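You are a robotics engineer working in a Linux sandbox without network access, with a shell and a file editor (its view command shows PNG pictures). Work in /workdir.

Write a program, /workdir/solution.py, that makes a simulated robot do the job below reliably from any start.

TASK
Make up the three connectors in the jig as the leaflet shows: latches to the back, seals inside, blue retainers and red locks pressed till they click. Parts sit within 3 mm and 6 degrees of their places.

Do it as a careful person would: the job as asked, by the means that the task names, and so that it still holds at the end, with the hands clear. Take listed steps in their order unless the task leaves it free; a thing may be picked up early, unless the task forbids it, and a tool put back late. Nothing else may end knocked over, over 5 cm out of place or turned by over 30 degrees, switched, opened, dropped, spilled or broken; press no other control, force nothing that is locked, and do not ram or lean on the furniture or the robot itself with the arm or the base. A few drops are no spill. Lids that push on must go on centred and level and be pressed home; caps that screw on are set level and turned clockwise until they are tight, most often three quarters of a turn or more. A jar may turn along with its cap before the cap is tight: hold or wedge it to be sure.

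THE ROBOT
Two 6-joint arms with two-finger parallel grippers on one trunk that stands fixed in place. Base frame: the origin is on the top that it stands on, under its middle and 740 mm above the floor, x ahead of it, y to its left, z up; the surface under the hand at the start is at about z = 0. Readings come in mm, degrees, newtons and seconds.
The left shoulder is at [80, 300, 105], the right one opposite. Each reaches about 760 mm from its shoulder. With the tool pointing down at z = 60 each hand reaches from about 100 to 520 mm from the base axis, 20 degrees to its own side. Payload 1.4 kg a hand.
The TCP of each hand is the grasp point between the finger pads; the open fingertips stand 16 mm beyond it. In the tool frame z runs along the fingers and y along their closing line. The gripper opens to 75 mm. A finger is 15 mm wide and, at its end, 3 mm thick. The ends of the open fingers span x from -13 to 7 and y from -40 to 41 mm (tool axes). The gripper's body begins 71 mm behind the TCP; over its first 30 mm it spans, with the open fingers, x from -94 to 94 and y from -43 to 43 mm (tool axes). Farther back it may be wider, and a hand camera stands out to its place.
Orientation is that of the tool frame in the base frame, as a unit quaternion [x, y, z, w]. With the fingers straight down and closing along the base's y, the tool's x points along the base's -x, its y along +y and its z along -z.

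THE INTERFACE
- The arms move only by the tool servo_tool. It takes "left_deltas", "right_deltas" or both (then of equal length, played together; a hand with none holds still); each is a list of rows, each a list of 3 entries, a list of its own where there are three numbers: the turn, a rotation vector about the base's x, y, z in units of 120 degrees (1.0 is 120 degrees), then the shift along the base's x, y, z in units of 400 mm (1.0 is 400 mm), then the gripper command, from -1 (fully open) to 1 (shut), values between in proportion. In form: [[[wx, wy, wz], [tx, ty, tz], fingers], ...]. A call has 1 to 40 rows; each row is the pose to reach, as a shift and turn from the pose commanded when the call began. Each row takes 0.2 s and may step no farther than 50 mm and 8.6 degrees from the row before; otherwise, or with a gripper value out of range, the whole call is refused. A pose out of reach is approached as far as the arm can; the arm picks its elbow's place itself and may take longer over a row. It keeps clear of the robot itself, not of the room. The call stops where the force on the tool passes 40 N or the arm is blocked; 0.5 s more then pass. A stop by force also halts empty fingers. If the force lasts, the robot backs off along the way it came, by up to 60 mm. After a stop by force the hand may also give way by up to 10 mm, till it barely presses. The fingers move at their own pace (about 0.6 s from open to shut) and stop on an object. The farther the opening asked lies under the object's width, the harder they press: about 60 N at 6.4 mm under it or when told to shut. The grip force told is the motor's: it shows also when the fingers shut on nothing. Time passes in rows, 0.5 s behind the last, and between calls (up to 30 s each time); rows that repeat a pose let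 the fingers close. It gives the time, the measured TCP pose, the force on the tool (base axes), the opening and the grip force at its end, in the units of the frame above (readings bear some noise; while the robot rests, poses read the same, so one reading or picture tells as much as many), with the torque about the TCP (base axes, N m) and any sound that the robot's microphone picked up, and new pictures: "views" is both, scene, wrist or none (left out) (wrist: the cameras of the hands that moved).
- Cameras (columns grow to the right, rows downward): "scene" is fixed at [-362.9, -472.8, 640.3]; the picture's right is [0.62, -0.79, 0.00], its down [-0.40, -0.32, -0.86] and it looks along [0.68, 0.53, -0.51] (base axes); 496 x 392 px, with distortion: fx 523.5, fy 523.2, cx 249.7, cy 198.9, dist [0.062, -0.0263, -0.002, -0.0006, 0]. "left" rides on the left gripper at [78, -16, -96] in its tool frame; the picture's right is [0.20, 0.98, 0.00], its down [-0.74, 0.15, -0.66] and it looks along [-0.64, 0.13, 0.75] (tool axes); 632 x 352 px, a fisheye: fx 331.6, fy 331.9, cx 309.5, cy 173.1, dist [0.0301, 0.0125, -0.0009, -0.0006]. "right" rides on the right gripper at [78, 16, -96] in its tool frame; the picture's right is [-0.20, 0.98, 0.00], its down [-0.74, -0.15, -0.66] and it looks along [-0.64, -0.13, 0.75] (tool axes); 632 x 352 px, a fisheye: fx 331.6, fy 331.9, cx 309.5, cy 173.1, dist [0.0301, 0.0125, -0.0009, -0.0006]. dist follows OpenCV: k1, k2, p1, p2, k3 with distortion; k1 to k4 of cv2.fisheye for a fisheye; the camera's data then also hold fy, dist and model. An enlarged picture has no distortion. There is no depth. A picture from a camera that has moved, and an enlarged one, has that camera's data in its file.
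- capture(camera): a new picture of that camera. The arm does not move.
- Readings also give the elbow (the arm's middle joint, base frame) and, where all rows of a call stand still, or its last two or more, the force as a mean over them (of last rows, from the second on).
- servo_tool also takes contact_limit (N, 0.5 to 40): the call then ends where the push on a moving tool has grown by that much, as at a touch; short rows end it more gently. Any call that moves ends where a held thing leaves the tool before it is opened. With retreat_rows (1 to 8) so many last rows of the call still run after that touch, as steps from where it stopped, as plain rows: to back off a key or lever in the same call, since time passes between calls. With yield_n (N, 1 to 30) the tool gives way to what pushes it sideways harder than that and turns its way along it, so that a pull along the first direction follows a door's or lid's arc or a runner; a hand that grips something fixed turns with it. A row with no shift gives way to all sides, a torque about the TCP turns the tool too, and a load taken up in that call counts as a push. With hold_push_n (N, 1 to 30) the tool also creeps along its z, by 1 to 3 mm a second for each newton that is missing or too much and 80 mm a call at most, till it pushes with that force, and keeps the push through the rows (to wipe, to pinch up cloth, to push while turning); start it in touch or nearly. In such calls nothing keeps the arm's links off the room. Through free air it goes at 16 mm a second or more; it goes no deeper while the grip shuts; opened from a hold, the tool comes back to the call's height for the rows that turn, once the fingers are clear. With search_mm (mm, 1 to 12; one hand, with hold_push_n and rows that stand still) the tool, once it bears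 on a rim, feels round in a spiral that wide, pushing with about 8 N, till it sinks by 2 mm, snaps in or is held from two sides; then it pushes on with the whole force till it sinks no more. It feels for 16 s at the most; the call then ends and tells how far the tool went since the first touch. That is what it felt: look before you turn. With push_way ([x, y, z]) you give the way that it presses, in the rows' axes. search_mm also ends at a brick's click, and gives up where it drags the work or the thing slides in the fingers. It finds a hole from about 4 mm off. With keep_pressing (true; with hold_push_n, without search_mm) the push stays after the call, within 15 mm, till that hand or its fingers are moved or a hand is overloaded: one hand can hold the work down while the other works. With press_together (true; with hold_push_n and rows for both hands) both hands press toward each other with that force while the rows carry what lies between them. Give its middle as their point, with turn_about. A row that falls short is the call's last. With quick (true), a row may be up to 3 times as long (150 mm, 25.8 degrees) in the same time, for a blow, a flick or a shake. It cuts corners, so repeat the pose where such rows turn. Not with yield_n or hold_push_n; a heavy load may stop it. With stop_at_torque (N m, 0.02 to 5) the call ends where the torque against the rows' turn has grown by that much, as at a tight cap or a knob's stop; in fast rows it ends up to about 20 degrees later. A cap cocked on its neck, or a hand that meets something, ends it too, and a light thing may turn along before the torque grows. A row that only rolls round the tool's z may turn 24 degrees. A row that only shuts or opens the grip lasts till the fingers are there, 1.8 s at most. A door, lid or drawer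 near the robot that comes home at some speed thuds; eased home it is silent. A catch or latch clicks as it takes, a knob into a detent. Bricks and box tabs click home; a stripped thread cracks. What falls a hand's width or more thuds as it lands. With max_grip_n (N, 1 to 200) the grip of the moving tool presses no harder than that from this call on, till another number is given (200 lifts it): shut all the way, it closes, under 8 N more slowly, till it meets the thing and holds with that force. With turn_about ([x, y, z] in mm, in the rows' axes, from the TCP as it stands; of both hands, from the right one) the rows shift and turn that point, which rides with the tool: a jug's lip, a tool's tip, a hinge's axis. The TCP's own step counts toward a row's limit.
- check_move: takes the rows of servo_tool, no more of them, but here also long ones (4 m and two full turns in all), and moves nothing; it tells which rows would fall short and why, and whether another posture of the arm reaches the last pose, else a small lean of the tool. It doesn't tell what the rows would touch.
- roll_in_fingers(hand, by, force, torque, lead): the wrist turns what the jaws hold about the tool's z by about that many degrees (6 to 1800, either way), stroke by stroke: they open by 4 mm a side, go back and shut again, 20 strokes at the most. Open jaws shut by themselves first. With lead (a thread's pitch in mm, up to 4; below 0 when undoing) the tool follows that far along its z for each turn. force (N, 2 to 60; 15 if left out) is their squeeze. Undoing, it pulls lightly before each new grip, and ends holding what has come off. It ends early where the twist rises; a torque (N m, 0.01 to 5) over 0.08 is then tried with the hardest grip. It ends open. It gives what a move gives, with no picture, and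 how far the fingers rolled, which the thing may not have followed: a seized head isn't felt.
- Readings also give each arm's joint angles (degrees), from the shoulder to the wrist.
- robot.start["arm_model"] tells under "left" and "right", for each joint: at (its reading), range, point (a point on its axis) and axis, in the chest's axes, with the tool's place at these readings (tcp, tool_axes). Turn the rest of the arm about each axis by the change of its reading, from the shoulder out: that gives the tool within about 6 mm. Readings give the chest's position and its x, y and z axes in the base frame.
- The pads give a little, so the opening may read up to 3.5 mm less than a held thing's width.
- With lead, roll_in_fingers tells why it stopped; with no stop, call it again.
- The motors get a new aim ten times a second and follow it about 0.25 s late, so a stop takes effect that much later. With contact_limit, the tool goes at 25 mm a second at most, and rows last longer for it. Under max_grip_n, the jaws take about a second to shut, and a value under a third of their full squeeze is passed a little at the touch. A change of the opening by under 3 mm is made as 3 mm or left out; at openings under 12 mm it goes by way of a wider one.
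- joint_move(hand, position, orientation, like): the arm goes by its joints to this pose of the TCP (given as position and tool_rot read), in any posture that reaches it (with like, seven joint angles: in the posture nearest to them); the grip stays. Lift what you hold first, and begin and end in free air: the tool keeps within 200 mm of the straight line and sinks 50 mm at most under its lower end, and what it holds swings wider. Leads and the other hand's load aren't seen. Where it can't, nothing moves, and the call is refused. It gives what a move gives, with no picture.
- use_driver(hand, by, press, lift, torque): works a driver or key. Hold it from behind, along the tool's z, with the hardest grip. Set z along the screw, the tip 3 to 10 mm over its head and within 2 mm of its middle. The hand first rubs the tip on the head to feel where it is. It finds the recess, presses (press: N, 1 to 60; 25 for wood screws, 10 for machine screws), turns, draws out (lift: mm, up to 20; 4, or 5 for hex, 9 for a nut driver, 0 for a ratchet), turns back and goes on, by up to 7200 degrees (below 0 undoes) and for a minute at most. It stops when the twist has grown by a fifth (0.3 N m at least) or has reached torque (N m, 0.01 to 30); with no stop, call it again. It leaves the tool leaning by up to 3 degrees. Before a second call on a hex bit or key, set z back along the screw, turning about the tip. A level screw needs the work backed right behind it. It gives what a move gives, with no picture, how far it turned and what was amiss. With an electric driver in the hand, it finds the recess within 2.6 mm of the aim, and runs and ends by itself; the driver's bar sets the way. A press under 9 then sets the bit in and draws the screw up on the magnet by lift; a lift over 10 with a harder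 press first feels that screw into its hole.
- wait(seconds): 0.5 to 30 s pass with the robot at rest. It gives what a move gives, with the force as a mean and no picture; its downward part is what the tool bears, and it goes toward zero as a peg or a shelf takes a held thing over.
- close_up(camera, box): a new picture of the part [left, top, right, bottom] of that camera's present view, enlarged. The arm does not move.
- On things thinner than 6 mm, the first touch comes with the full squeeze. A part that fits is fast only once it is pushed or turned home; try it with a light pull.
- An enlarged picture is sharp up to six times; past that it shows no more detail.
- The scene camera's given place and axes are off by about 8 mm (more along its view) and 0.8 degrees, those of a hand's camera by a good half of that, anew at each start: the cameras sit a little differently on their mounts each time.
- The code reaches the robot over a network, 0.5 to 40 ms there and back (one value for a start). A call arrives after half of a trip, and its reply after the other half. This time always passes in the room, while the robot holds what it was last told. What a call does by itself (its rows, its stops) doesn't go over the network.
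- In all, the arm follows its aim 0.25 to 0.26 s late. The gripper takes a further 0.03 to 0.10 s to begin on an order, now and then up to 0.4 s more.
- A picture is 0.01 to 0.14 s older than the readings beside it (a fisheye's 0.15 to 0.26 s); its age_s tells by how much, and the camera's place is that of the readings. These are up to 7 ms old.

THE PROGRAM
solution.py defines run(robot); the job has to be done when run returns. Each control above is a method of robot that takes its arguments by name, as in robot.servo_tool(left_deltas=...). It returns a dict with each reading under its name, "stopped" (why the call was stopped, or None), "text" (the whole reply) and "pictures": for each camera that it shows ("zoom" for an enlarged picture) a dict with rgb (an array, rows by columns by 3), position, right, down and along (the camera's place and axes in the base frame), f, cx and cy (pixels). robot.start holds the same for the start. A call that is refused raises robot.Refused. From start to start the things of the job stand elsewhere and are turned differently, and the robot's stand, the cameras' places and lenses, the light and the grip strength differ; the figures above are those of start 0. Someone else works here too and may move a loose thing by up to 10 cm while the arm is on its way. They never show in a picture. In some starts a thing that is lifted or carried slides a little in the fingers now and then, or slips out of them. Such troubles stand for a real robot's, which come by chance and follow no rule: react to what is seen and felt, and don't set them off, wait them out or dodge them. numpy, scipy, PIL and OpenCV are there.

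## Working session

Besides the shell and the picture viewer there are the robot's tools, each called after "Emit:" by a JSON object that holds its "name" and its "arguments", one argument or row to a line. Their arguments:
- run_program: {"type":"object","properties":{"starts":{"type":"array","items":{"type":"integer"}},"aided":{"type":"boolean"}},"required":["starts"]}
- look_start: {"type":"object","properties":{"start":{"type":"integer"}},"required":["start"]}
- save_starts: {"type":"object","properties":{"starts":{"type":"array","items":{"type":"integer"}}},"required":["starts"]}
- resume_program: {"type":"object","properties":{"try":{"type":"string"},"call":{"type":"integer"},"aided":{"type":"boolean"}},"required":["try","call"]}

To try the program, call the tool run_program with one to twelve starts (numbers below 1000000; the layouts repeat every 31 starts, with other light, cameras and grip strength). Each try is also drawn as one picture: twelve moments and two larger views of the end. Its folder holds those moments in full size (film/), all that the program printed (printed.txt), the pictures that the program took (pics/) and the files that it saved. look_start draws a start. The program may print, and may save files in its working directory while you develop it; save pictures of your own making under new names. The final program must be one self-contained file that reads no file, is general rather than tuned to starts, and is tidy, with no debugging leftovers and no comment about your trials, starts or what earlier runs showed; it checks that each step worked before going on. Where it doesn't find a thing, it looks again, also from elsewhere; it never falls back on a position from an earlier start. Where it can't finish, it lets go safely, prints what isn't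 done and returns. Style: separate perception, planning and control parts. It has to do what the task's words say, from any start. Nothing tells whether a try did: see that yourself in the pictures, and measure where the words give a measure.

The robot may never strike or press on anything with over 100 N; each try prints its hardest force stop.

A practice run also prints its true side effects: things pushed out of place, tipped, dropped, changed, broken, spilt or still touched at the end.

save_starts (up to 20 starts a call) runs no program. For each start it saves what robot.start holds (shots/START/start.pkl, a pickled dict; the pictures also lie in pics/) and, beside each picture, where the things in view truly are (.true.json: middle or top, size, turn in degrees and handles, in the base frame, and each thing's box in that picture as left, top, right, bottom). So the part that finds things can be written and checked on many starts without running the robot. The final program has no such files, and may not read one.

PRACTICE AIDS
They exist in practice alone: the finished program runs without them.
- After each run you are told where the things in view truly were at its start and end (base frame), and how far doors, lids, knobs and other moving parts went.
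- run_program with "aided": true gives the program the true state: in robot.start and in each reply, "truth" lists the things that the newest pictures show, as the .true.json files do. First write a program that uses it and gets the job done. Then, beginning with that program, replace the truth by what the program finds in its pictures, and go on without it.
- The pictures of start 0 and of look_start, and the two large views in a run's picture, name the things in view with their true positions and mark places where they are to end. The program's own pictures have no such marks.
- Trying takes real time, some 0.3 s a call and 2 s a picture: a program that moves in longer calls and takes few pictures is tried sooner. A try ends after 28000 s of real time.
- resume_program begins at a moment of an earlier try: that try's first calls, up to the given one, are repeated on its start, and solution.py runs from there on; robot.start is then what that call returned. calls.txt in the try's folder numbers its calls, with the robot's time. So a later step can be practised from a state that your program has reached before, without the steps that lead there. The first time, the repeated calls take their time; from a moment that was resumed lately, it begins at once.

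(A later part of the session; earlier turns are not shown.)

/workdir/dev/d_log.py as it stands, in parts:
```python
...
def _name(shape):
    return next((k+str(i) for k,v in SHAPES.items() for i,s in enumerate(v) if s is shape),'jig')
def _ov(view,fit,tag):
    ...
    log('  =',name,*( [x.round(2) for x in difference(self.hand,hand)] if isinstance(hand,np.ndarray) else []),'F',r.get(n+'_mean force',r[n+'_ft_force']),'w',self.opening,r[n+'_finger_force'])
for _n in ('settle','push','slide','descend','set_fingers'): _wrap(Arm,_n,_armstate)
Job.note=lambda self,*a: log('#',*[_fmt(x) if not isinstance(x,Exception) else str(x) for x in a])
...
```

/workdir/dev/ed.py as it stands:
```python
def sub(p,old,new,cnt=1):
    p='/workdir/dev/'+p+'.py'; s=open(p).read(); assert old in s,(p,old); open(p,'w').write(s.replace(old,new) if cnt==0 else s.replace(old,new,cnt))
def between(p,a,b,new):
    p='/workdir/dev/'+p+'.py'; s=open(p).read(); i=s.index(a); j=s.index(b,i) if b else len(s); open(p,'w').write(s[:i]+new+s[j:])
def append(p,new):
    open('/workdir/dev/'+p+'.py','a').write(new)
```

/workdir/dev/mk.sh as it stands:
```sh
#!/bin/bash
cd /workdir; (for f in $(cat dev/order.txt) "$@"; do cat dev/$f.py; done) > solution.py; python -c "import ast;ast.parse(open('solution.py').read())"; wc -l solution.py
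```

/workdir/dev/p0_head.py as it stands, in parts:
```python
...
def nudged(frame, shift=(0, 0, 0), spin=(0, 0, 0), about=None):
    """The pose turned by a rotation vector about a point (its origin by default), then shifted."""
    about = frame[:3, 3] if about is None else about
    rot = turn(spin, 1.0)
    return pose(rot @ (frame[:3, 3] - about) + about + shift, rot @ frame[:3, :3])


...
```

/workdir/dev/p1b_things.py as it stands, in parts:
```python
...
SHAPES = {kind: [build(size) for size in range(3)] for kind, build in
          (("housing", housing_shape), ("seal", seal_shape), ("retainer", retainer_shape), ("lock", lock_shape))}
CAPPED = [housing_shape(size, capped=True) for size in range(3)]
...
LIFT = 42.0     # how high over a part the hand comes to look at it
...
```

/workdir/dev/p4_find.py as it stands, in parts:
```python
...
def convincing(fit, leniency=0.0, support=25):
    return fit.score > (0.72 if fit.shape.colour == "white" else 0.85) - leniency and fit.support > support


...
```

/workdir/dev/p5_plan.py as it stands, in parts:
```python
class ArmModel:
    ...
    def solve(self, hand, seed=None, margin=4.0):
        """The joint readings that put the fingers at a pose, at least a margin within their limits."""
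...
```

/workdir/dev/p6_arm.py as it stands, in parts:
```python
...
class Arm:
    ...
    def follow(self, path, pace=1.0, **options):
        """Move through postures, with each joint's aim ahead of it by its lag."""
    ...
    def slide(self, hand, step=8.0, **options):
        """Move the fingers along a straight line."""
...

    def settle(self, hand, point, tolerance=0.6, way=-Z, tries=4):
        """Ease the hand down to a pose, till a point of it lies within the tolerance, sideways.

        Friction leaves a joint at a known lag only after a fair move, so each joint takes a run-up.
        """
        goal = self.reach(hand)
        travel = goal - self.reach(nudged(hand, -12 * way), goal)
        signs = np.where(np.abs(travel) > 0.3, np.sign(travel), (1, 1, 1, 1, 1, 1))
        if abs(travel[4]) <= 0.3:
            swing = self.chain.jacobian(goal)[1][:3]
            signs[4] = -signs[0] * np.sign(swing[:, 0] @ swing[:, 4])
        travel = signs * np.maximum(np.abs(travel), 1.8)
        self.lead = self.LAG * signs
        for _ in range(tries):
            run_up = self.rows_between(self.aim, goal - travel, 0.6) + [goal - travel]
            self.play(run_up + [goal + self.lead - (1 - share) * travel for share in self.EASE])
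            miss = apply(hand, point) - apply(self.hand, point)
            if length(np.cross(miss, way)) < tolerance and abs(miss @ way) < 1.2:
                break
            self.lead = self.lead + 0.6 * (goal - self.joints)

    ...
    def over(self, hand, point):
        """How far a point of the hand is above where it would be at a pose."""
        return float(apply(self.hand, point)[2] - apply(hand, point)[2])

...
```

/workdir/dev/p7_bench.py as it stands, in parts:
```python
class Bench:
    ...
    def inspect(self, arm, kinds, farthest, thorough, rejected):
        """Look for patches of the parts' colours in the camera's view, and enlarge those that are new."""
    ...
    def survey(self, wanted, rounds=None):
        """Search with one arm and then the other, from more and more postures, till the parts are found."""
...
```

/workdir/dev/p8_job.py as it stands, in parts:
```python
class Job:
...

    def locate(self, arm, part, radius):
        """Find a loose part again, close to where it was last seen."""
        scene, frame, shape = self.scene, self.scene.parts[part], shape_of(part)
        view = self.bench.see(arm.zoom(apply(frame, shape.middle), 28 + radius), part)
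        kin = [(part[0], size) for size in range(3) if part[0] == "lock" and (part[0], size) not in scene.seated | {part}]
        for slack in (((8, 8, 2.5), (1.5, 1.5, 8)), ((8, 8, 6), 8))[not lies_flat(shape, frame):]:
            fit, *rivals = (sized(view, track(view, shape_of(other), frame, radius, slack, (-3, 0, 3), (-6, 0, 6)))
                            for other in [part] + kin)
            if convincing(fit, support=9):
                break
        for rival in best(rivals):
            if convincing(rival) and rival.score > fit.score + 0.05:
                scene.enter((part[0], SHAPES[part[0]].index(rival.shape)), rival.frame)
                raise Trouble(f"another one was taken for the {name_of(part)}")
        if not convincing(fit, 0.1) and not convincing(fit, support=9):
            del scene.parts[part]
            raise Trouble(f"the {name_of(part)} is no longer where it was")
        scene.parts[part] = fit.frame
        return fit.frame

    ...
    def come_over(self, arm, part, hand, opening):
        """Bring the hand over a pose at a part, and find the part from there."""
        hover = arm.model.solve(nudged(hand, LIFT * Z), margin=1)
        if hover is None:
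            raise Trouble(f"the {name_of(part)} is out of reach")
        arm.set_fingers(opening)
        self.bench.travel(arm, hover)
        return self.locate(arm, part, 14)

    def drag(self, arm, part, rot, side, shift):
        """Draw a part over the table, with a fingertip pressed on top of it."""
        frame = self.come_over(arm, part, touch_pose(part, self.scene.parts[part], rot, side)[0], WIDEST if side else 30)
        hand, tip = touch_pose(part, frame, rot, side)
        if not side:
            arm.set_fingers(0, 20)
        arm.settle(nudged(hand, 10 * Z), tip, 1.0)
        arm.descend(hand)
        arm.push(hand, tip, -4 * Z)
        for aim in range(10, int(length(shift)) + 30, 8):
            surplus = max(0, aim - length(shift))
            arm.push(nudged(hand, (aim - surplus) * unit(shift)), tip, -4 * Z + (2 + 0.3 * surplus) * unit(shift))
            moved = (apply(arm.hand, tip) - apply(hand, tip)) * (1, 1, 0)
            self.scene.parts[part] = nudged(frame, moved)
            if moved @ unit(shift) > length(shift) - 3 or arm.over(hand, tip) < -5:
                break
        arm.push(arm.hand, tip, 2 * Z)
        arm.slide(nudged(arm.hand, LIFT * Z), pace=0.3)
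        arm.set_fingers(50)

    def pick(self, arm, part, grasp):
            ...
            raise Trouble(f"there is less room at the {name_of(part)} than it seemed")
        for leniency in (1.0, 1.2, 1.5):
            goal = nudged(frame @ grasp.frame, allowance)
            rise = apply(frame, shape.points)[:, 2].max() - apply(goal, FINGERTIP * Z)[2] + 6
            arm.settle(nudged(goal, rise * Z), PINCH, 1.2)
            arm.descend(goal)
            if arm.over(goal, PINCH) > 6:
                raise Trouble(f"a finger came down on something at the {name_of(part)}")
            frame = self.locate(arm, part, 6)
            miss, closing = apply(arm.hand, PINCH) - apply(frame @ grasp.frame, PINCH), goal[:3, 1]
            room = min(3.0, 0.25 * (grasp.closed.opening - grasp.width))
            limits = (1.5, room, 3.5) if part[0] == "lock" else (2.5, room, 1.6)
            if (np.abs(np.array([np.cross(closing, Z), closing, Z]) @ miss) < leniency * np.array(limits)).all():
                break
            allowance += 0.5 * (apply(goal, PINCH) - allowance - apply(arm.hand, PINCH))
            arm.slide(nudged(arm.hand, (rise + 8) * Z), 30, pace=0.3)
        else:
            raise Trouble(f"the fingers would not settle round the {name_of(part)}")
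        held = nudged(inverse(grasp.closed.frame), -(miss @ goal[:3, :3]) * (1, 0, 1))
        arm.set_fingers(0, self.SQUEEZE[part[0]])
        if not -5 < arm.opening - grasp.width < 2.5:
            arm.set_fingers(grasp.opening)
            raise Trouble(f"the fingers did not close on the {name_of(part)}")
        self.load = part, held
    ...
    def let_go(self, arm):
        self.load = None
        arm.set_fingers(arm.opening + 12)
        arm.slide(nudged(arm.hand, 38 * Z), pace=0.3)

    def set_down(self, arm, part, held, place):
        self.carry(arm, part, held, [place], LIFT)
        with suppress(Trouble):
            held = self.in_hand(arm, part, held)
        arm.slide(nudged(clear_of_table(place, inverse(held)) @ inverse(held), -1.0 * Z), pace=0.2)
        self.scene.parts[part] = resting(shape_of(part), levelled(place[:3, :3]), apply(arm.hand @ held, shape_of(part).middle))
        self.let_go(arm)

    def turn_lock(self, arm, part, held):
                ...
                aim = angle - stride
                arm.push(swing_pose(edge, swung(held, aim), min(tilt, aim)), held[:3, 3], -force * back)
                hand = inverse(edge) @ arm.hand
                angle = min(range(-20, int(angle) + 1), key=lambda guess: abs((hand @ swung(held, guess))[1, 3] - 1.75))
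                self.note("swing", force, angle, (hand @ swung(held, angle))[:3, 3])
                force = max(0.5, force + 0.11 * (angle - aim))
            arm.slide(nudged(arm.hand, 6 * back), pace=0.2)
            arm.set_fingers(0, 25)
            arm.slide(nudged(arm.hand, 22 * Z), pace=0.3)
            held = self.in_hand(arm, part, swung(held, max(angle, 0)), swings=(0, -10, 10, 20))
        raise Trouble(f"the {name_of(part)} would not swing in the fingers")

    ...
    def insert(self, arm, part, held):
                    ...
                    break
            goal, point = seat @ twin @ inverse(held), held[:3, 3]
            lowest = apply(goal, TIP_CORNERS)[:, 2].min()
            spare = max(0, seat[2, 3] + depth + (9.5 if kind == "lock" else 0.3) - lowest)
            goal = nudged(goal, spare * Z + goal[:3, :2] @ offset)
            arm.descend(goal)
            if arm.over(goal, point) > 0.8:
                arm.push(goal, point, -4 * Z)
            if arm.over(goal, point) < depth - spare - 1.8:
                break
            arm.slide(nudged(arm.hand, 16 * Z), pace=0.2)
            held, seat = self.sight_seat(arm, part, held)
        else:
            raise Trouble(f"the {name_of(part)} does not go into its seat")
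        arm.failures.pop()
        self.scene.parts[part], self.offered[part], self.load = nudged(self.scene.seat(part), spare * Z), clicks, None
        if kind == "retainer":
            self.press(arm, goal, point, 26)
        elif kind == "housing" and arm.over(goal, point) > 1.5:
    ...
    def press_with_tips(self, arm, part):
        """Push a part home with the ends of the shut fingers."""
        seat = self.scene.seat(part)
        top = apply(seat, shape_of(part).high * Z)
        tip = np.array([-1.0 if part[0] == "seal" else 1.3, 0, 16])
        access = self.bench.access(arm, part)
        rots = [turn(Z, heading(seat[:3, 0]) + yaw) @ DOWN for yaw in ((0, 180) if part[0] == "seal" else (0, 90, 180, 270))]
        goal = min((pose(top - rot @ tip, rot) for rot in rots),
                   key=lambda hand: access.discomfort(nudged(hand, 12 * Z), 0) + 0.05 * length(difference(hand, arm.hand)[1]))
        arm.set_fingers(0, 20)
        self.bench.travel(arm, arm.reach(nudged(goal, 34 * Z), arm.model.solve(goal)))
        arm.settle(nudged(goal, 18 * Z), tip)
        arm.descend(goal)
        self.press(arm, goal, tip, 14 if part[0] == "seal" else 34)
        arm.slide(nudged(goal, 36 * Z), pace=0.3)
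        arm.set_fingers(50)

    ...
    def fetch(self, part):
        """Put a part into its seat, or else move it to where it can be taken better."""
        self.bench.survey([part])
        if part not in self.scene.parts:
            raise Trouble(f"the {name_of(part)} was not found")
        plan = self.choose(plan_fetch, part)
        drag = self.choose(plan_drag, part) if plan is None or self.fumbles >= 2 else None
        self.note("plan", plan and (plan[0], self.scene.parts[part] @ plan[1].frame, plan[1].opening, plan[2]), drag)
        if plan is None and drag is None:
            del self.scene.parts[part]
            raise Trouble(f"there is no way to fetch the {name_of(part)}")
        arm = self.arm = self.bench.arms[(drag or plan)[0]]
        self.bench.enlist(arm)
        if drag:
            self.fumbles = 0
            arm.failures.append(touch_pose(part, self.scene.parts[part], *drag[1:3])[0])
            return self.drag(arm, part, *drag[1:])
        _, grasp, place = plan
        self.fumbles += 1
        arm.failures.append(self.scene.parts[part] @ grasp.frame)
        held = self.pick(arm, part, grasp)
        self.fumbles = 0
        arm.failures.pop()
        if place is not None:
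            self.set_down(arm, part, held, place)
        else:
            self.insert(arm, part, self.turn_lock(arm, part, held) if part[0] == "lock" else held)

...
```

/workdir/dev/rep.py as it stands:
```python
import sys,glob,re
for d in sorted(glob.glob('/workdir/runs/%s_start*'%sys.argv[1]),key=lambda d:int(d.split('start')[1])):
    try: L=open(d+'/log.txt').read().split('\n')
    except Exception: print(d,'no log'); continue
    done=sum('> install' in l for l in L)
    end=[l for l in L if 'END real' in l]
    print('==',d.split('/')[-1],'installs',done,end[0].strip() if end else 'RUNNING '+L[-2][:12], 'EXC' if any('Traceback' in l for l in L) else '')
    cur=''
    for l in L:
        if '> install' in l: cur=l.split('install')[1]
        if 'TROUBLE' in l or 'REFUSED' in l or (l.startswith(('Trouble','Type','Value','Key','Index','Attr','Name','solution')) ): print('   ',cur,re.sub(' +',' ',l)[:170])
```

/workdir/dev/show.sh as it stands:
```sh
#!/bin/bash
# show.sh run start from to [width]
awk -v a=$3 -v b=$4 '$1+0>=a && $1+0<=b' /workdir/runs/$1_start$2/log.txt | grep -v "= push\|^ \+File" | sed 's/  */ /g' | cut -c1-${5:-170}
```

```bash
cd /workdir; dev/show.sh 025 3 985 1290 170 | grep -v "in_hand\|= \|> choose\|< choose\|< come_over" | head -90
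```

```text
 985 1309.1 # swing 2.56 45 [-0.74 1.65 -8.65]
 986 1310.0 # swing 2.45 37 [-1. 1.68 -8.71]
 987 1311.0 # swing 2.12 32 [-0.87 1.76 -8.07]
 988 1311.9 # swing 2.12 29 [-1.15 1.56 -7.25]
 989 1313.0 # swing 2.34 26 [-1.34 1.69 -7.11]
 990 1314.5 # swing 2.56 15 [-1.97 1.69 -6.77]
 991 1317.3 # swing 1.90 -1 [-3.24 1.78 -6.73]
 995 1322.0 ov239 track lock1 Fit(0.99/43 <[-8.9 0.1 36.6] yaw89.9 z[ 0.02 -0. -1. ]>)
 995 1322.0 ov240 track lock1 Fit(0.99/43 <[-9. 0.1 36.7] yaw89.9 z[ 0.02 -0. -1. ]>)
 995 1322.0 ov241 track lock1 Fit(0.78/43 <[-8.2 -0. 36.4] yaw90.3 z[-0. -0. -1.]>)
 995 1322.0 ov242 track lock1 Fit(0.27/53 <[-0.2 0.6 34.8] yaw90.0 z[-0.35 -0.01 -0.94]>)
 995 1322.0 < turn_lock <[-8.9 0.1 36.6] yaw89.9 z[ 0.02 -0. -1. ]>
 995 1322.0 > insert left (lock, 1) <[-8.9 0.1 36.6] yaw89.9 z[ 0.02 -0. -1. ]>
 995 1322.0 > carry left (lock, 1) <[-8.9 0.1 36.6] yaw89.9 z[ 0.02 -0. -1. ]> (<[297.6 156.6 48.5] yaw-90.3 z[0. 0. 1.]>, <[297.6 156.6 48.5] yaw89.7 z[0. 0. 1.]>) 24
 997 1325.1 < carry 1
 998 1325.1 ov243 track lock1 Fit(0.98/37 <[-9. 0.1 36.8] yaw90.0 z[ 0.02 -0. -1. ]>)
 998 1325.1 ov244 track jig Fit(0.88/161 <[278.8 157.1 12.5] yaw-90.2 z[0.01 0. 1. ]>)
1000 1327.7 ov245 track lock1 Fit(0.98/34 <[-8.9 0.1 36.6] yaw90.0 z[ 0.02 -0. -1. ]>)
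1000 1327.7 ov246 track jig Fit(0.89/151 <[278.8 156.2 12.7] yaw-90.5 z[-0. -0. 1.]>)
1002 1330.4 ov247 track lock1 Fit(0.98/34 <[-8.5 0.1 36. ] yaw90.1 z[ 0.02 -0.01 -1. ]>)
1002 1330.4 ov248 track jig Fit(0.88/149 <[278.6 156.5 12.5] yaw-90.4 z[ 0. -0. 1.]>)
1006 1338.3 ov249 track lock1 Fit(0.98/33 <[-8.2 0. 35.5] yaw90.2 z[ 0.03 -0.01 -1. ]>)
1006 1338.3 ov250 track jig Fit(0.89/169 <[278.6 156.3 12.8] yaw-90.4 z[ 0.01 -0. 1. ]>)
1008 1341.2 > let_go left
1010 1344.4 > make_fast left (lock, 1)
1010 1344.4 > gap_to_seat left (lock, 1)
1010 1344.4 > measure_gap left (lock, 1)
1011 1344.4 ov251 track jig Fit(0.87/173 <[278. 156.7 12.9] yaw-90.8 z[ 0.01 -0. 1. ]>)
1011 1344.4 # gap 0.95 39.32
1011 1344.4 < measure_gap 0.56
1011 1344.4 < gap_to_seat 0.56
1011 1344.4 truth ([293.0, 154.0, 51.0], 90.0, 0) ([282.0, 155.0, 31.0], -90.0, 0)
1011 1344.4 > press_with_tips left (lock, 1)
1017 1355.6 > press left <[298.9 156.6 79.2] yaw179.7 z[ 0. 0. -1.]> [ 1.3 0. 16. ] 34
1018 1356.7 # press 6 [0.33 0.3 0.78]
1019 1357.8 # press 10 [0.56 0.32 0.28]
1020 1358.9 ! servo_tool None ['heard: snap'] ['heard']
1020 1358.9 # press 14 [ 1.19 1.13 -0.71]
1023 1363.9 > gap_to_seat left (lock, 1)
1023 1363.9 > measure_gap left (lock, 1)
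1024 1363.9 ov252 track jig Fit(0.87/165 <[278.9 156.5 13. ] yaw-90.4 z[ 0.01 -0. 1. ]>)
1024 1363.9 # gap 0.96 44.16
1024 1363.9 < measure_gap -0.57
1024 1363.9 < gap_to_seat -0.57
1024 1363.9 truth ([293.0, 155.0, 50.0], 90.0, 0) ([282.0, 155.0, 31.0], -90.0, 0)
1024 1363.9 STATE 1024
1024 1363.9 > install (lock, 0)
1024 1363.9 > fetch (lock, 0)
1024 1363.9 > survey ((lock, 0))
1024 1363.9 # plan None (left, [[-1. 0. 0.]
1024 1363.9 > drag left (lock, 0) [[-1. 0. 0.]
1024 1363.9 > come_over left (lock, 0) <[300.2 295.2 24.1] yaw180.0 z[ 0. 0. -1.]> 30
1028 1370.3 ov253 track lock0 Fit(0.90/58 <[300.2 316.2 4.4] yaw-5.7 z[-0.1 -0.99 -0. ]>)
1028 1370.3 < locate <[300.2 316.2 4.4] yaw-5.7 z[-0.1 -0.99 -0. ]> ([294.0, 299.0, 7.0], -5.0, 88) hand z [ 0. 0. -1.]
1037 1386.2 > fetch (lock, 0)
1037 1386.2 > survey ((lock, 0))
1037 1386.2 # plan (left, <[323.5 298.8 18.7] yaw84.3 z[-0.01 0. -1. ]>, 27.42, <[269.5 362.9 4.2] yaw174.3 z[ 0.1 0.99 -0. ]>) None
1037 1386.2 > pick left (lock, 0)
1037 1386.2 > come_over left (lock, 0) <[323.5 298.8 18.7] yaw84.3 z[-0.01 0. -1. ]> 27.42
1041 1392.9 ov254 track lock0 Fit(0.48/68 <[309.1 312.5 4.4] yaw-2.2 z[-0.04 -1. -0. ]>)
1041 1392.9 ov255 track lock0 Fit(0.46/68 <[309.5 315. 9.1] yaw-2.0 z[-0.04 -1. -0.03]>)
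1041 1392.9 # TROUBLE the small lock is no longer where it was
1041 1392.9 > recover
1041 1392.9 > clear_hand left
1043 1396.4 > fetch (lock, 0)
1043 1396.4 > survey ((lock, 0))
1060 1406.9 ov256 identify lock0 Fit(0.32/62 <[306.5 312.6 4.7] yaw-2.5 z[-0.04 -1. 0. ]>)
1065 1409.1 ov257 identify lock0 Fit(0.49/60 <[306.5 313.4 4.5] yaw-2.4 z[-0.04 -1. 0. ]>)
1131 1448.8 ov258 identify lock0 Fit(0.39/62 <[308.5 315.1 3.6] yaw-2.0 z[-0.03 -1. 0. ]>)
1131 1448.8 ov259 identify lock0 Fit(0.99/62 <[306.6 315.7 4.3] yaw160.5 z[-0.04 -1. -0. ]>)
1131 1448.8 # plan (left, <[305.9 295.7 16.2] yaw-92.4 z[-0.01 0.01 -1. ]>, 16.32, <[271.5 390.7 6.7] yaw160.5 z[-0.04 -1. -0. ]>) None
1131 1448.8 > pick left (lock, 0)
1131 1448.8 > come_over left (lock, 0) <[305.9 295.7 16.2] yaw-92.4 z[-0.01 0.01 -1. ]> 16.32
1135 1461.7 ov260 track lock0 Fit(0.99/65 <[306.2 315. 4.7] yaw-174.9 z[-0.03 -1. 0. ]>)
1135 1461.7 < locate <[306.2 315. 4.7] yaw-174.9 z[-0.03 -1. 0. ]> ([301.0, 299.0, 7.0], -92.0, 90) hand z [-0.01 0. -1. ]
1138 1465.7 ov261 track lock0 Fit(0.74/73 <[306.6 315. 5.5] yaw-168.3 z[-0.04 -1. 0. ]>)
1138 1465.7 ov262 track lock0 Fit(0.83/76 <[305.7 320.9 -0.4] yaw150.8 z[-0.07 -1. -0.04]>)
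1138 1465.7 # TROUBLE the small lock is no longer where it was
1138 1465.7 > recover
1138 1465.7 > clear_hand left
1140 1469.3 > fetch (lock, 0)
1140 1469.3 > survey ((lock, 0))
1157 1478.9 ov263 identify lock0 Fit(0.28/62 <[306.2 312.8 4.5] yaw-2.6 z[-0.05 -1. 0. ]>)
1162 1481.2 ov264 identify lock0 Fit(0.49/60 <[306.5 313.5 4.8] yaw-2.4 z[-0.04 -1. 0. ]>)
1228 1519.7 ov265 identify lock0 Fit(0.32/62 <[308.4 315.4 4.4] yaw-1.9 z[-0.03 -1. 0. ]>)
1228 1519.7 ov266 identify lock0 Fit(0.99/62 <[306.6 314.9 4.4] yaw166.6 z[-0.04 -1. -0. ]>)
1228 1519.7 # plan (left, <[306. 296.1 16.7] yaw-92.1 z[-0.03 -0.34 -0.94]>, 16.32, <[271.5 390.7 6.7] yaw166.6 z[-0.04 -1. -0. ]>) (left, [[-0.87 -0.5 0. ]
1228 1519.7 > drag left (lock, 0) [[-0.87 -0.5 0. ]
1228 1519.7 > come_over left (lock, 0) <[307.1 295.2 27. ] yaw-150.0 z[ 0. 0. -1.]> 30
1232 1535.9 ov267 track lock0 Fit(0.97/73 <[307.1 315. 5.1] yaw-164.0 z[-0.04 -1. 0.01]>)
```

```bash
cd /workdir/dev; cat > e4.py <<'EOF'
from ed import *
sub('p6_arm','''    def settle(self''','''    def lift(self, height):
        """Go straight up by a height, or as far as the arm reaches."""
        start, path = self.hand, [self.joints]
        for rise in np.linspace(0, height, 2 + int(height / 8))[1:]:
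            joints = self.model.solve(nudged(start, rise * Z), path[-1], margin=0.5)
            if joints is None:
                break
            path.append(joints)
        if path[1:]:
            self.follow(path[1:], pace=0.3)

    def settle(self''')
sub('p8_job','arm.slide(nudged(arm.hand, LIFT * Z), pace=0.3)','arm.lift(LIFT)',0)
sub('p8_job','arm.slide(nudged(arm.hand, (rise + 8) * Z), 30, pace=0.3)','arm.lift(rise + 8)')
sub('p8_job','arm.slide(nudged(arm.hand, 38 * Z), pace=0.3)','arm.lift(38)')
sub('p8_job','arm.slide(nudged(arm.hand, 22 * Z), pace=0.3)','arm.lift(22)')
sub('p8_job','arm.slide(nudged(arm.hand, 16 * Z), pace=0.2)','arm.lift(16)')
sub('p8_job','arm.slide(nudged(goal, 36 * Z), pace=0.3)','arm.lift(36)')
sub('p8_job','''            with suppress(Trouble):
                arm.slide(nudged(arm.hand, 30 * Z), pace=0.3)
''','''            arm.lift(30)
''')
sub('p8_job','if arm.over(goal, point) < depth - spare - 1.8:','if arm.over(goal, point) < max(0.9, depth - spare - 1.8):')
sub('p8_job','    def locate(self, arm, part, radius):','    def locate(self, arm, part, radius, leniency):')
sub('p8_job','if not convincing(fit, 0.1) and not convincing(fit, support=9):','if not convincing(fit, leniency) and not convincing(fit, support=9):')
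sub('p8_job','return self.locate(arm, part, 14)','return self.locate(arm, part, 14, 0.12)')
sub('p8_job','self.locate(arm, part, 6)','self.locate(arm, part, 6, 0.2)')
sub('p8_job','''        self.bench.survey([part])
''','''        if part not in self.scene.parts and self.arm:
            self.bench.inspect(self.arm, [part[0]], 300, True, [])
        self.bench.survey([part])
''')
sub('d_log',"for _n in ('settle','push','slide','descend','set_fingers')","for _n in ('settle','push','slide','descend','set_fingers','lift')")
sub('d_log',"for k,v in SHAPES.items() for i,s","for k,v in dict(SHAPES,capped=CAPPED).items() for i,s")
EOF
python e4.py; ./mk.sh d_log; grep -n "arm.slide" p8_job.py
```

```text
2130 solution.py
134:        arm.slide(nudged(clear_of_table(place, inverse(held)) @ inverse(held), -1.0 * Z), pace=0.2)
153:            arm.slide(swing_pose(edge, held, tilt), pace=0.15)
163:            arm.slide(nudged(arm.hand, 6 * back), pace=0.2)
```

Emit:
{"name": "run_program", "arguments": {
  "starts": [5,8,11,14,16,18],
  "aided": true
}}

```text
start 5: the program ran to its end; ended at 1351 s after 1140 calls; force stops 0; side effects: none; picture: runs/028_start5/film.png
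truly, at the start (base frame, mm): small connector housing middle [353.0, 304.0, 18.0], turned -38.0 degrees; small wire seal middle [238.0, 306.0, 5.0], turned -28.0 degrees; medium connector housing middle [271.0, 450.0, 18.0], turned 48.0 degrees; medium wire seal middle [378.0, -60.0, 5.0], turned -9.0 degrees; large connector housing middle [162.0, 155.0, 18.0], turned 169.0 degrees; large wire seal middle [139.0, 311.0, 5.0], turned -112.0 degrees; small retainer middle [200.0, -176.0, 7.0], turned 37.0 degrees; small latch lock middle [113.0, 240.0, 5.0], turned -93.0 degrees; medium retainer middle [279.0, -130.0, 7.0], turned -164.0 degrees; medium latch lock middle [209.0, 32.0, 5.0], turned -140.0 degrees; large retainer middle [373.0, 145.0, 7.0], turned 3.0 degrees; large latch lock middle [384.0, -19.0, 5.0], turned 26.0 degrees; brake hub middle [308.0, -375.0, 9.0], turned -180.0 degrees; yellow wire reel middle [315.0, -458.0, 23.0], turned 180.0 degrees; blue wire reel middle [226.0, -375.0, 23.0], turned -180.0 degrees; leaflet middle [557.0, 137.0, 133.0], turned -95.0 degrees
truly, at the end (base frame, mm): small connector housing middle [282.0, 230.0, 31.0], turned -90.0 degrees; small wire seal middle [275.0, 230.0, 38.0], turned -90.0 degrees; medium connector housing middle [282.0, 155.0, 31.0], turned -90.0 degrees; large connector housing middle [282.0, 70.0, 31.0], turned -90.0 degrees; small retainer middle [275.0, 230.0, 50.0], turned 91.0 degrees; small latch lock middle [293.0, 230.0, 50.0], turned 91.0 degrees; medium retainer middle [275.0, 155.0, 50.0], turned 90.0 degrees; medium latch lock middle [293.0, 155.0, 50.0], turned 91.0 degrees; large retainer middle [275.0, 70.0, 50.0], turned 90.0 degrees; large latch lock middle [293.0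, 70.0, 50.0], turned 91.0 degrees; blue wire reel middle [226.0, -375.0, 23.0], turned -180.0 degrees; white wire reel middle [226.0, -464.0, 23.0], turned -180.0 degrees; brake hub middle [308.0, -375.0, 9.0], turned -180.0 degrees; yellow wire reel middle [315.0, -458.0, 23.0], turned 180.0 degrees; brake hub middle [371.0, -512.0, 9.0], turned -180.0 degrees; brake hub middle [371.0, -585.0, 9.0], turned -180.0 degrees
All three connectors are made up.

start 8: the program ran to its end; ended at 1214 s after 937 calls; force stops 0; side effects: none; picture: runs/028_start8/film.png
truly, at the start (base frame, mm): small connector housing middle [161.0, 245.0, 18.0], turned -66.0 degrees; small wire seal middle [157.0, 125.0, 5.0], turned 78.0 degrees; medium wire seal middle [174.0, 435.0, 5.0], turned 75.0 degrees; large connector housing middle [358.0, 319.0, 18.0], turned 56.0 degrees; large wire seal middle [351.0, 452.0, 5.0], turned 148.0 degrees; small retainer middle [381.0, -171.0, 7.0], turned 67.0 degrees; small latch lock middle [329.0, 160.0, 5.0], turned 85.0 degrees; medium retainer middle [159.0, 2.0, 7.0], turned -170.0 degrees; medium latch lock middle [245.0, 297.0, 5.0], turned -139.0 degrees; large retainer middle [126.0, 185.0, 7.0], turned -137.0 degrees; large latch lock middle [349.0, 234.0, 5.0], turned -126.0 degrees; brake hub middle [308.0, -375.0, 9.0], turned -180.0 degrees; yellow wire reel middle [315.0, -458.0, 23.0], turned 180.0 degrees; blue wire reel middle [226.0, -375.0, 23.0], turned -180.0 degrees; leaflet middle [556.0, 139.0, 133.0], turned -86.0 degrees; brake hub middle [371.0, -512.0, 9.0], turned -180.0 degrees
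truly, at the end (base frame, mm): small connector housing middle [282.0, 230.0, 31.0], turned -90.0 degrees; medium connector housing middle [282.0, 155.0, 31.0], turned -90.0 degrees; large connector housing middle [282.0, 70.0, 31.0], turned -90.0 degrees; small retainer middle [275.0, 230.0, 50.0], turned 90.0 degrees; small latch lock middle [293.0, 230.0, 50.0], turned 91.0 degrees; medium retainer middle [275.0, 155.0, 50.0], turned -89.0 degrees; medium latch lock middle [293.0, 155.0, 50.0], turned -90.0 degrees; large retainer middle [275.0, 70.0, 50.0], turned -89.0 degrees; large latch lock middle [293.0, 70.0, 50.0], turned 90.0 degrees; blue wire reel middle [226.0, -375.0, 23.0], turned -180.0 degrees; white wire reel middle [226.0, -464.0, 23.0], turned -180.0 degrees; brake hub middle [308.0, -375.0, 9.0], turned -180.0 degrees; yellow wire reel middle [315.0, -458.0, 23.0], turned 180.0 degrees; brake hub middle [371.0, -512.0, 9.0], turned -180.0 degrees; brake hub middle [371.0, -585.0, 9.0], turned -180.0 degrees; wire guide middle [368.0, -658.0, 30.0], turned -90.0 degrees
All three connectors are made up.

start 11: the program ran to its end; ended at 1407 s after 1141 calls; force stops 0; side effects: none; picture: runs/028_start11/film.png
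truly, at the start (base frame, mm): small wire seal middle [372.0, 307.0, 5.0], turned 70.0 degrees; medium connector housing middle [257.0, 394.0, 18.0], turned -58.0 degrees; medium wire seal middle [221.0, 201.0, 5.0], turned 94.0 degrees; large connector housing middle [338.0, 242.0, 18.0], turned -53.0 degrees; large wire seal middle [409.0, 239.0, 5.0], turned -177.0 degrees; small retainer middle [348.0, -116.0, 7.0], turned -89.0 degrees; small latch lock middle [325.0, 162.0, 5.0], turned 142.0 degrees; medium retainer middle [124.0, 205.0, 7.0], turned 54.0 degrees; medium latch lock middle [102.0, 123.0, 5.0], turned 72.0 degrees; large retainer middle [131.0, -51.0, 7.0], turned 82.0 degrees; large latch lock middle [409.0, 154.0, 5.0], turned 157.0 degrees; brake hub middle [308.0, -325.0, 9.0], turned -180.0 degrees; yellow wire reel middle [315.0, -408.0, 23.0], turned 180.0 degrees; blue wire reel middle [226.0, -325.0, 23.0], turned -180.0 degrees; brake hub middle [371.0, -462.0, 9.0], turned -180.0 degrees; leaflet middle [561.0, 139.0, 133.0], turned -85.0 degrees
truly, at the end (base frame, mm): small connector housing middle [282.0, 280.0, 31.0], turned -90.0 degrees; medium connector housing middle [282.0, 205.0, 31.0], turned -90.0 degrees; large connector housing middle [282.0, 120.0, 31.0], turned -90.0 degrees; small retainer middle [275.0, 280.0, 50.0], turned -90.0 degrees; small latch lock middle [293.0, 280.0, 50.0], turned 90.0 degrees; medium retainer middle [275.0, 205.0, 50.0], turned 90.0 degrees; medium latch lock middle [293.0, 205.0, 50.0], turned 91.0 degrees; large retainer middle [275.0, 120.0, 50.0], turned 91.0 degrees; large latch lock middle [293.0, 120.0, 50.0], turned 90.0 degrees; white wire reel middle [226.0, -414.0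, 23.0], turned -180.0 degrees; blue wire reel middle [226.0, -325.0, 23.0], turned -180.0 degrees; yellow wire reel middle [315.0, -408.0, 23.0], turned 180.0 degrees; brake hub middle [308.0, -325.0, 9.0], turned -180.0 degrees; brake hub middle [371.0, -462.0, 9.0], turned -180.0 degrees; brake hub middle [371.0, -535.0, 9.0], turned -180.0 degrees; wire guide middle [368.0, -608.0, 30.0], turned -90.0 degrees
All three connectors are made up.

start 14: the program ran to its end; ended at 1036 s after 781 calls; force stops 0; side effects: none; picture: runs/028_start14/film.png
truly, at the start (base frame, mm): small connector housing middle [295.0, 521.0, 18.0], turned 145.0 degrees; small wire seal middle [171.0, 167.0, 5.0], turned -13.0 degrees; medium connector housing middle [367.0, 433.0, 18.0], turned 106.0 degrees; medium wire seal middle [225.0, 321.0, 5.0], turned 166.0 degrees; large connector housing middle [469.0, 406.0, 18.0], turned 8.0 degrees; large wire seal middle [244.0, 410.0, 5.0], turned 34.0 degrees; small retainer middle [124.0, 207.0, 7.0], turned -171.0 degrees; small latch lock middle [429.0, 42.0, 5.0], turned -84.0 degrees; medium retainer middle [306.0, -50.0, 7.0], turned 1.0 degrees; medium latch lock middle [310.0, -177.0, 5.0], turned 80.0 degrees; large retainer middle [194.0, 14.0, 7.0], turned -8.0 degrees; large latch lock middle [311.0, -135.0, 5.0], turned 107.0 degrees; brake hub middle [308.0, -375.0, 9.0], turned -180.0 degrees; yellow wire reel middle [315.0, -458.0, 23.0], turned 180.0 degrees; blue wire reel middle [226.0, -375.0, 23.0], turned -180.0 degrees; leaflet middle [570.0, 142.0, 133.0], turned -91.0 degrees
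truly, at the end (base frame, mm): small connector housing middle [282.0, 230.0, 31.0], turned -90.0 degrees; medium connector housing middle [282.0, 155.0, 31.0], turned -90.0 degrees; large connector housing middle [282.0, 70.0, 31.0], turned -90.0 degrees; small retainer middle [275.0, 230.0, 50.0], turned 90.0 degrees; small latch lock middle [293.0, 230.0, 50.0], turned 90.0 degrees; medium retainer middle [275.0, 155.0, 50.0], turned 91.0 degrees; medium latch lock middle [293.0, 155.0, 50.0], turned 90.0 degrees; large retainer middle [275.0, 70.0, 50.0], turned 91.0 degrees; large latch lock middle [293.0, 70.0, 50.0], turned 92.0 degrees; blue wire reel middle [226.0, -375.0, 23.0], turned -180.0 degrees; white wire reel middle [226.0, -464.0, 23.0], turned -180.0 degrees; brake hub middle [308.0, -375.0, 9.0], turned -180.0 degrees; yellow wire reel middle [315.0, -458.0, 23.0], turned 180.0 degrees; brake hub middle [371.0, -512.0, 9.0], turned -180.0 degrees; brake hub middle [371.0, -585.0, 9.0], turned -180.0 degrees; wire guide middle [368.0, -658.0, 30.0], turned -90.0 degrees
All three connectors are made up.

start 16: the program ran to its end; ended at 1063 s after 931 calls; force stops 0; side effects: none; picture: runs/028_start16/film.png
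truly, at the start (base frame, mm): small connector housing middle [478.0, 597.0, 18.0], turned -40.0 degrees; small wire seal middle [147.0, 611.0, 5.0], turned 14.0 degrees; medium connector housing middle [345.0, 662.0, 18.0], turned 165.0 degrees; medium wire seal middle [245.0, 157.0, 5.0], turned -5.0 degrees; large connector housing middle [160.0, 327.0, 18.0], turned -149.0 degrees; large wire seal middle [252.0, 563.0, 5.0], turned -14.0 degrees; small retainer middle [131.0, 206.0, 7.0], turned -2.0 degrees; small latch lock middle [198.0, 201.0, 5.0], turned -171.0 degrees; medium retainer middle [89.0, 103.0, 7.0], turned -3.0 degrees; medium latch lock middle [182.0, 382.0, 5.0], turned 81.0 degrees; large retainer middle [338.0, 127.0, 7.0], turned -150.0 degrees; large latch lock middle [316.0, 562.0, 5.0], turned -23.0 degrees; brake hub middle [371.0, -312.0, 9.0], turned -180.0 degrees; yellow wire reel middle [315.0, -258.0, 23.0], turned 180.0 degrees; brake hub middle [371.0, -385.0, 9.0], turned -180.0 degrees; wire guide middle [368.0, -458.0, 30.0], turned -90.0 degrees
truly, at the end (base frame, mm): small connector housing middle [282.0, 430.0, 31.0], turned -90.0 degrees; medium connector housing middle [282.0, 355.0, 31.0], turned -90.0 degrees; medium wire seal middle [275.0, 356.0, 38.0], turned 90.0 degrees; large connector housing middle [282.0, 270.0, 31.0], turned -90.0 degrees; small retainer middle [275.0, 430.0, 50.0], turned -90.0 degrees; small latch lock middle [293.0, 430.0, 50.0], turned 91.0 degrees; medium retainer middle [275.0, 355.0, 50.0], turned 91.0 degrees; medium latch lock middle [293.0, 355.0, 50.0], turned 93.0 degrees; large retainer middle [275.0, 270.0, 50.0], turned -89.0 degrees; large latch lock middle [293.0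, 270.0, 50.0], turned 91.0 degrees; white wire reel middle [226.0, -264.0, 23.0], turned -180.0 degrees; yellow wire reel middle [315.0, -258.0, 23.0], turned 180.0 degrees; wire guide middle [368.0, -458.0, 30.0], turned -90.0 degrees; brake hub middle [371.0, -385.0, 9.0], turned -180.0 degrees; brake hub middle [371.0, -312.0, 9.0], turned -180.0 degrees; blue wire reel middle [226.0, -175.0, 23.0], turned -180.0 degrees
All three connectors are made up.

start 18: the program ran to its end; ended at 752 s after 476 calls; force stops 0; side effects: none; picture: runs/028_start18/film.png
truly, at the start (base frame, mm): small connector housing middle [414.0, 391.0, 18.0], turned 163.0 degrees; small wire seal middle [95.0, 447.0, 5.0], turned 19.0 degrees; medium connector housing middle [163.0, 389.0, 18.0], turned 46.0 degrees; medium wire seal middle [384.0, -11.0, 5.0], turned 174.0 degrees; large connector housing middle [331.0, 427.0, 18.0], turned 38.0 degrees; large wire seal middle [144.0, 235.0, 5.0], turned 32.0 degrees; small retainer middle [311.0, 57.0, 7.0], turned 29.0 degrees; small latch lock middle [220.0, 92.0, 5.0], turned -81.0 degrees; medium retainer middle [291.0, -43.0, 7.0], turned 23.0 degrees; medium latch lock middle [65.0, 119.0, 5.0], turned -67.0 degrees; large retainer middle [354.0, 299.0, 7.0], turned -57.0 degrees; large latch lock middle [154.0, 108.0, 5.0], turned -102.0 degrees; yellow wire reel middle [315.0, -358.0, 23.0], turned 180.0 degrees; brake hub middle [308.0, -275.0, 9.0], turned -180.0 degrees; brake hub middle [371.0, -412.0, 9.0], turned -180.0 degrees; leaflet middle [568.0, 288.0, 133.0], turned -90.0 degrees
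truly, at the end (base frame, mm): small connector housing middle [282.0, 330.0, 31.0], turned -90.0 degrees; small wire seal middle [95.0, 447.0, 5.0], turned 19.0 degrees; medium connector housing middle [282.0, 255.0, 31.0], turned -90.0 degrees; medium wire seal middle [384.0, -11.0, 5.0], turned 174.0 degrees; large connector housing middle [282.0, 170.0, 31.0], turned -90.0 degrees; large wire seal middle [275.0, 169.0, 38.0], turned 90.0 degrees; small retainer middle [311.0, 57.0, 7.0], turned 29.0 degrees; small latch lock middle [220.0, 92.0, 5.0], turned -81.0 degrees; medium retainer middle [291.0, -43.0, 7.0], turned 23.0 degrees; medium latch lock middle [65.0, 119.0, 5.0], turned -67.0 degrees; large retainer middle [354.0, 299.0, 7.0], turned -57.0 degrees; large latch lock middle [154.0, 108.0, 5.0], turned -102.0 degrees; white wire reel middle [226.0, -364.0, 23.0], turned -180.0 degrees; blue wire reel middle [226.0, -275.0, 23.0], turned -180.0 degrees; yellow wire reel middle [315.0, -358.0, 23.0], turned 180.0 degrees; brake hub middle [308.0, -275.0, 9.0], turned -180.0 degrees
Stopped: the large seal could not be fitted: the fingers did not close on the large seal.
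Not fitted: large seal, large retainer, large lock, medium seal, small seal, medium retainer, small retainer, medium lock, small lock.
```

```bash
cd /workdir; python dev/rep.py 028
```

```text
== 028_start5 installs 12 1140 1351.4  END real 1349 cpu 147 pics 229 rss 548 
     (lock, 2)  306 376.5 # TROUBLE there is less room at the large lock than it seemed
     (seal, 0)  491 648.3 # TROUBLE the small seal does not go into its seat
     (lock, 0)  853 1073.1 # TROUBLE the left arm was stopped: out of reach
     (lock, 0)  898 1096.7 # TROUBLE the left arm was stopped: out of reach
     (lock, 0)  899 1097.5 # TROUBLE in recover the left arm was stopped: out of reach
     (lock, 0)  900 1098.2 # TROUBLE in recover the left arm was stopped: out of reach
     (lock, 0)  901 1099.0 # TROUBLE in recover the left arm was stopped: out of reach
== 028_start8 installs 12 937 1214.3  END real 1261 cpu 153 pics 218 rss 586 
     (lock, 1)  786 971.4 # TROUBLE the medium lock is not in its seat
     (lock, 0)  873 1115.3 # TROUBLE the small lock is no longer where it was
== 028_start11 installs 12 1141 1406.6  END real 1311 cpu 146 pics 233 rss 581 
     (seal, 1)  413 513.4 # TROUBLE there is less room at the medium seal than it seemed
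     (seal, 1)  441 557.0 # TROUBLE the medium seal is no longer where it was
     (seal, 1)  481 599.3 # TROUBLE the medium seal is no longer where it was
     (seal, 1)  491 608.1 # TROUBLE there is less room at the medium seal than it seemed
     (seal, 1)  549 651.3 # TROUBLE the medium seal is no longer where it was
     (seal, 1)  560 662.1 # TROUBLE there is less room at the medium seal than it seemed
     (seal, 1)  612 708.9 # TROUBLE the medium seal is no longer where it was
     (lock, 0)  969 1150.5 # TROUBLE there is less room at the small lock than it seemed
     (lock, 0)  981 1171.6 # TROUBLE the fingers did not close on the small lock
     (lock, 0)  987 1183.2 # TROUBLE the small lock is no longer where it was
     (lock, 0)  998 1195.3 # TROUBLE the small lock is no longer where it was
     (lock, 0) 1022 1222.4 # TROUBLE the small lock is no longer where it was
== 028_start14 installs 12 781 1036.3  END real 1078 cpu 75 pics 177 rss 612 
== 028_start16 installs 12 931 1062.8  END real 1135 cpu 89 pics 184 rss 549 
== 028_start18 installs 4 476  752.5  END real 874 cpu 200 pics 112 rss 637 
     (seal, 2)  286 350.4 # TROUBLE the large seal is not in its seat
     (seal, 2)  303 392.9 # TROUBLE the fingers did not close on the large seal
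     (seal, 2)  314 411.6 # TROUBLE the fingers did not close on the large seal
     (seal, 2)  333 451.9 # TROUBLE the large seal is no longer where it was
     (seal, 2)  363 503.1 # TROUBLE the large seal is no longer where it was
     (seal, 2)  395 572.4 # TROUBLE there is less room at the large seal than it seemed
     (seal, 2)  410 598.6 # TROUBLE the fingers did not close on the large seal
     (seal, 2)  417 624.6 # TROUBLE the large seal is no longer where it was
     (seal, 2)  434 672.2 # TROUBLE the fingers did not close on the large seal
     (seal, 2)  445 693.2 # TROUBLE the fingers did not close on the large seal
```

```bash
cd /workdir; dev/show.sh 028 18 262 304 175 | grep -v "> choose\|< choose\|< come_over" | head -70
```

```text
 262 315.2 < carry 1
 263 315.2 ov61 track seal2 Fit(1.00/72 <[-1.2 0.1 18.4] yaw90.7 z[ 0.01 0.01 -1. ]>)
 263 315.2 < in_hand <[-1.2 0.1 18.4] yaw90.7 z[ 0.01 0.01 -1. ]> ([270.0, 170.0, 77.0], 90.0, 1) hand z [-0.01 0.01 -1. ]
 263 315.2 ov62 track housing2 Fit(0.89/134 <[273.3 170.7 12.8] yaw-90.1 z[0. 0. 1.]>)
 266 322.9 = settle [ 0.11 -0.23 0.7 ] [ 0.03 -0.22 0.09] F [0.2, 1.1, 1.8] w 38.0 11.9
 267 322.9 ov63 track seal2 Fit(1.00/70 <[-1.2 0.1 18.5] yaw90.8 z[ 0.01 0.02 -1. ]>)
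 267 322.9 < in_hand <[-1.2 0.1 18.5] yaw90.8 z[ 0.01 0.02 -1. ]> ([274.0, 171.0, 63.0], 91.0, 1) hand z [-0.01 0.01 -1. ]
 267 322.9 ov64 track housing2 Fit(0.94/138 <[273.3 169.4 12.8] yaw-90.5 z[0. 0. 1.]>)
 271 333.4 = settle [-0.41 0.49 -0.31] [-0.06 -0.04 0.03] F [0.4, 1.2, 1.7] w 38.0 12.4
 272 333.4 ov65 track seal2 Fit(1.00/71 <[-1.2 0.1 18.3] yaw90.9 z[ 0.01 0.02 -1. ]>)
 272 333.4 < in_hand <[-1.2 0.1 18.3] yaw90.9 z[ 0.01 0.02 -1. ]> ([273.0, 170.0, 62.0], 91.0, 1) hand z [-0.01 0.01 -1. ]
 272 333.4 ov66 track housing2 Fit(0.94/130 <[273. 169.4 12.8] yaw-90.5 z[0. 0. 1.]>)
 273 335.2 = descend [ 0.33 -0.33 0.88] [ 0.15 -0.02 -0.09] F [-0.2, 0.5, 3.1] w 38.0 11.6
 275 337.5 > let_go left
 276 339.1 = set_fingers F [-0.78, 0.53, 0.95] w 49.9 0.2
 277 341.0 = lift F [0.9, 0.5, -2.7] w 49.9 0.2
 277 341.0 > make_fast left (seal, 2)
 277 341.0 > gap_to_seat left (seal, 2)
 277 341.0 > measure_gap left (seal, 2)
 278 341.0 ov67 track housing2 Fit(0.90/179 <[272.3 169.5 13.1] yaw-90.6 z[0. 0. 1.]>)
 278 341.0 # gap 0.56 118.20
 281 345.1 > measure_gap left (seal, 2)
 282 345.1 ov68 track housing2 Fit(0.90/236 <[273.8 170.1 13.3] yaw-90.3 z[0. 0. 1.]>)
 282 345.1 # gap 0.60 117.24
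 285 350.4 > measure_gap left (seal, 2)
 286 350.4 ov69 track housing2 Fit(0.91/176 <[273.6 168.2 13.4] yaw-90.7 z[0. 0.01 1. ]>)
 286 350.4 # gap 0.62 96.28
 286 350.4 < gap_to_seat inf
 286 350.4 truth ([275.0, 170.0, 48.0], 90.0, 17) ([282.0, 170.0, 31.0], -90.0, 0)
 286 350.4 # TROUBLE the large seal is not in its seat
 286 350.4 > recover
 286 350.4 > clear_hand left
 287 352.5 = set_fingers F [-1.49, 3.06, -2.1] w 49.9 0.0
 287 352.5 > fetch (seal, 2)
 289 352.5 ov70 identify seal0 Fit(1.00/12 <[316. 146. 0.1] yaw90.1 z[0. 0. 1.]>)
 289 352.5 ov71 identify seal0 Fit(0.45/58 <[276.2 179.8 41.1] yaw89.2 z[-0.01 -0. 1. ]>)
 289 352.5 ov72 identify seal0 Fit(1.00/0 <[305.3 179. 9.2] yaw48.8 z[ 1. -0. 0.]>)
 289 352.5 ov73 identify seal2 Fit(0.89/160 <[272.9 168.7 44.3] yaw-91.0 z[0.41 0.01 0.91]>)
 289 352.5 > survey ((seal, 2))
 289 352.5 # plan (left, <[282.6 168.8 60.9] yaw178.8 z[-0.24 -0.01 -0.97]>, 53.30, <[231.1 26.2 0. ] yaw-91.1 z[0. 0. 1.]>) None
 289 352.5 > pick left (seal, 2)
 289 352.5 > come_over left (seal, 2) <[282.6 168.8 60.9] yaw178.8 z[-0.24 -0.01 -0.97]> 53.30
 290 372.4 = set_fingers F [-1.52, 2.63, -1.86] w 52.8 0.1
 293 375.3 ov74 track seal2 Fit(0.99/110 <[271.1 171.3 44. ] yaw-90.2 z[0.31 0.01 0.95]>)
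 293 375.3 < locate <[271.1 171.3 44. ] yaw-90.2 z[0.31 0.01 0.95]> ([275.0, 170.0, 48.0], 90.0, 17) hand z [-0.24 -0.01 -0.97]
 294 378.2 = settle [-0.71 0.45 -0.07] [-0.14 -0.04 -0.11] F [1.5, 0.7, 0.8] w 52.8 0.1
 295 379.7 = descend [-0.21 -0.25 1.56] [-0.15 -0.15 -0.11] F [0.2, 0.3, 1.5] w 52.8 0.0
 296 379.7 ov75 track seal2 Fit(0.97/128 <[271.9 169.9 43.3] yaw-90.5 z[0.31 0. 0.95]>)
 296 379.7 < locate <[271.9 169.9 43.3] yaw-90.5 z[0.31 0. 0.95]> ([275.0, 170.0, 48.0], 90.0, 17) hand z [-0.14 -0.01 -0.99]
 297 381.8 = lift F [0.1, 0.3, -2.3] w 52.8 0.0
 299 386.7 = settle [ 0.12 0.6 -0.81] [ 0.42 -0.01 0.01] F [0.4, 0.8, 1.8] w 52.8 0.0
 300 388.2 = descend [ 1.12 -0.69 0. ] [ 0.31 -0.01 0.02] F [0.0, 1.2, 2.0] w 52.8 0.1
 301 388.2 ov76 track seal2 Fit(0.99/127 <[271.7 169.6 43.2] yaw-90.5 z[0.31 0. 0.95]>)
 301 388.2 < locate <[271.7 169.6 43.2] yaw-90.5 z[0.31 0. 0.95]> ([275.0, 170.0, 48.0], 90.0, 17) hand z [-0.14 0. -0.99]
 302 391.3 = set_fingers F [0.87, 0.28, 1.99] w 45.5 9.8
 303 392.9 = set_fingers F [0.74, 0.46, 1.98] w 53.6 0.1
 303 392.9 # TROUBLE the fingers did not close on the large seal
 303 392.9 > recover
 303 392.9 > clear_hand left
 304 394.6 = lift F [0.3, 0.7, -1.9] w 53.6 0.0
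```

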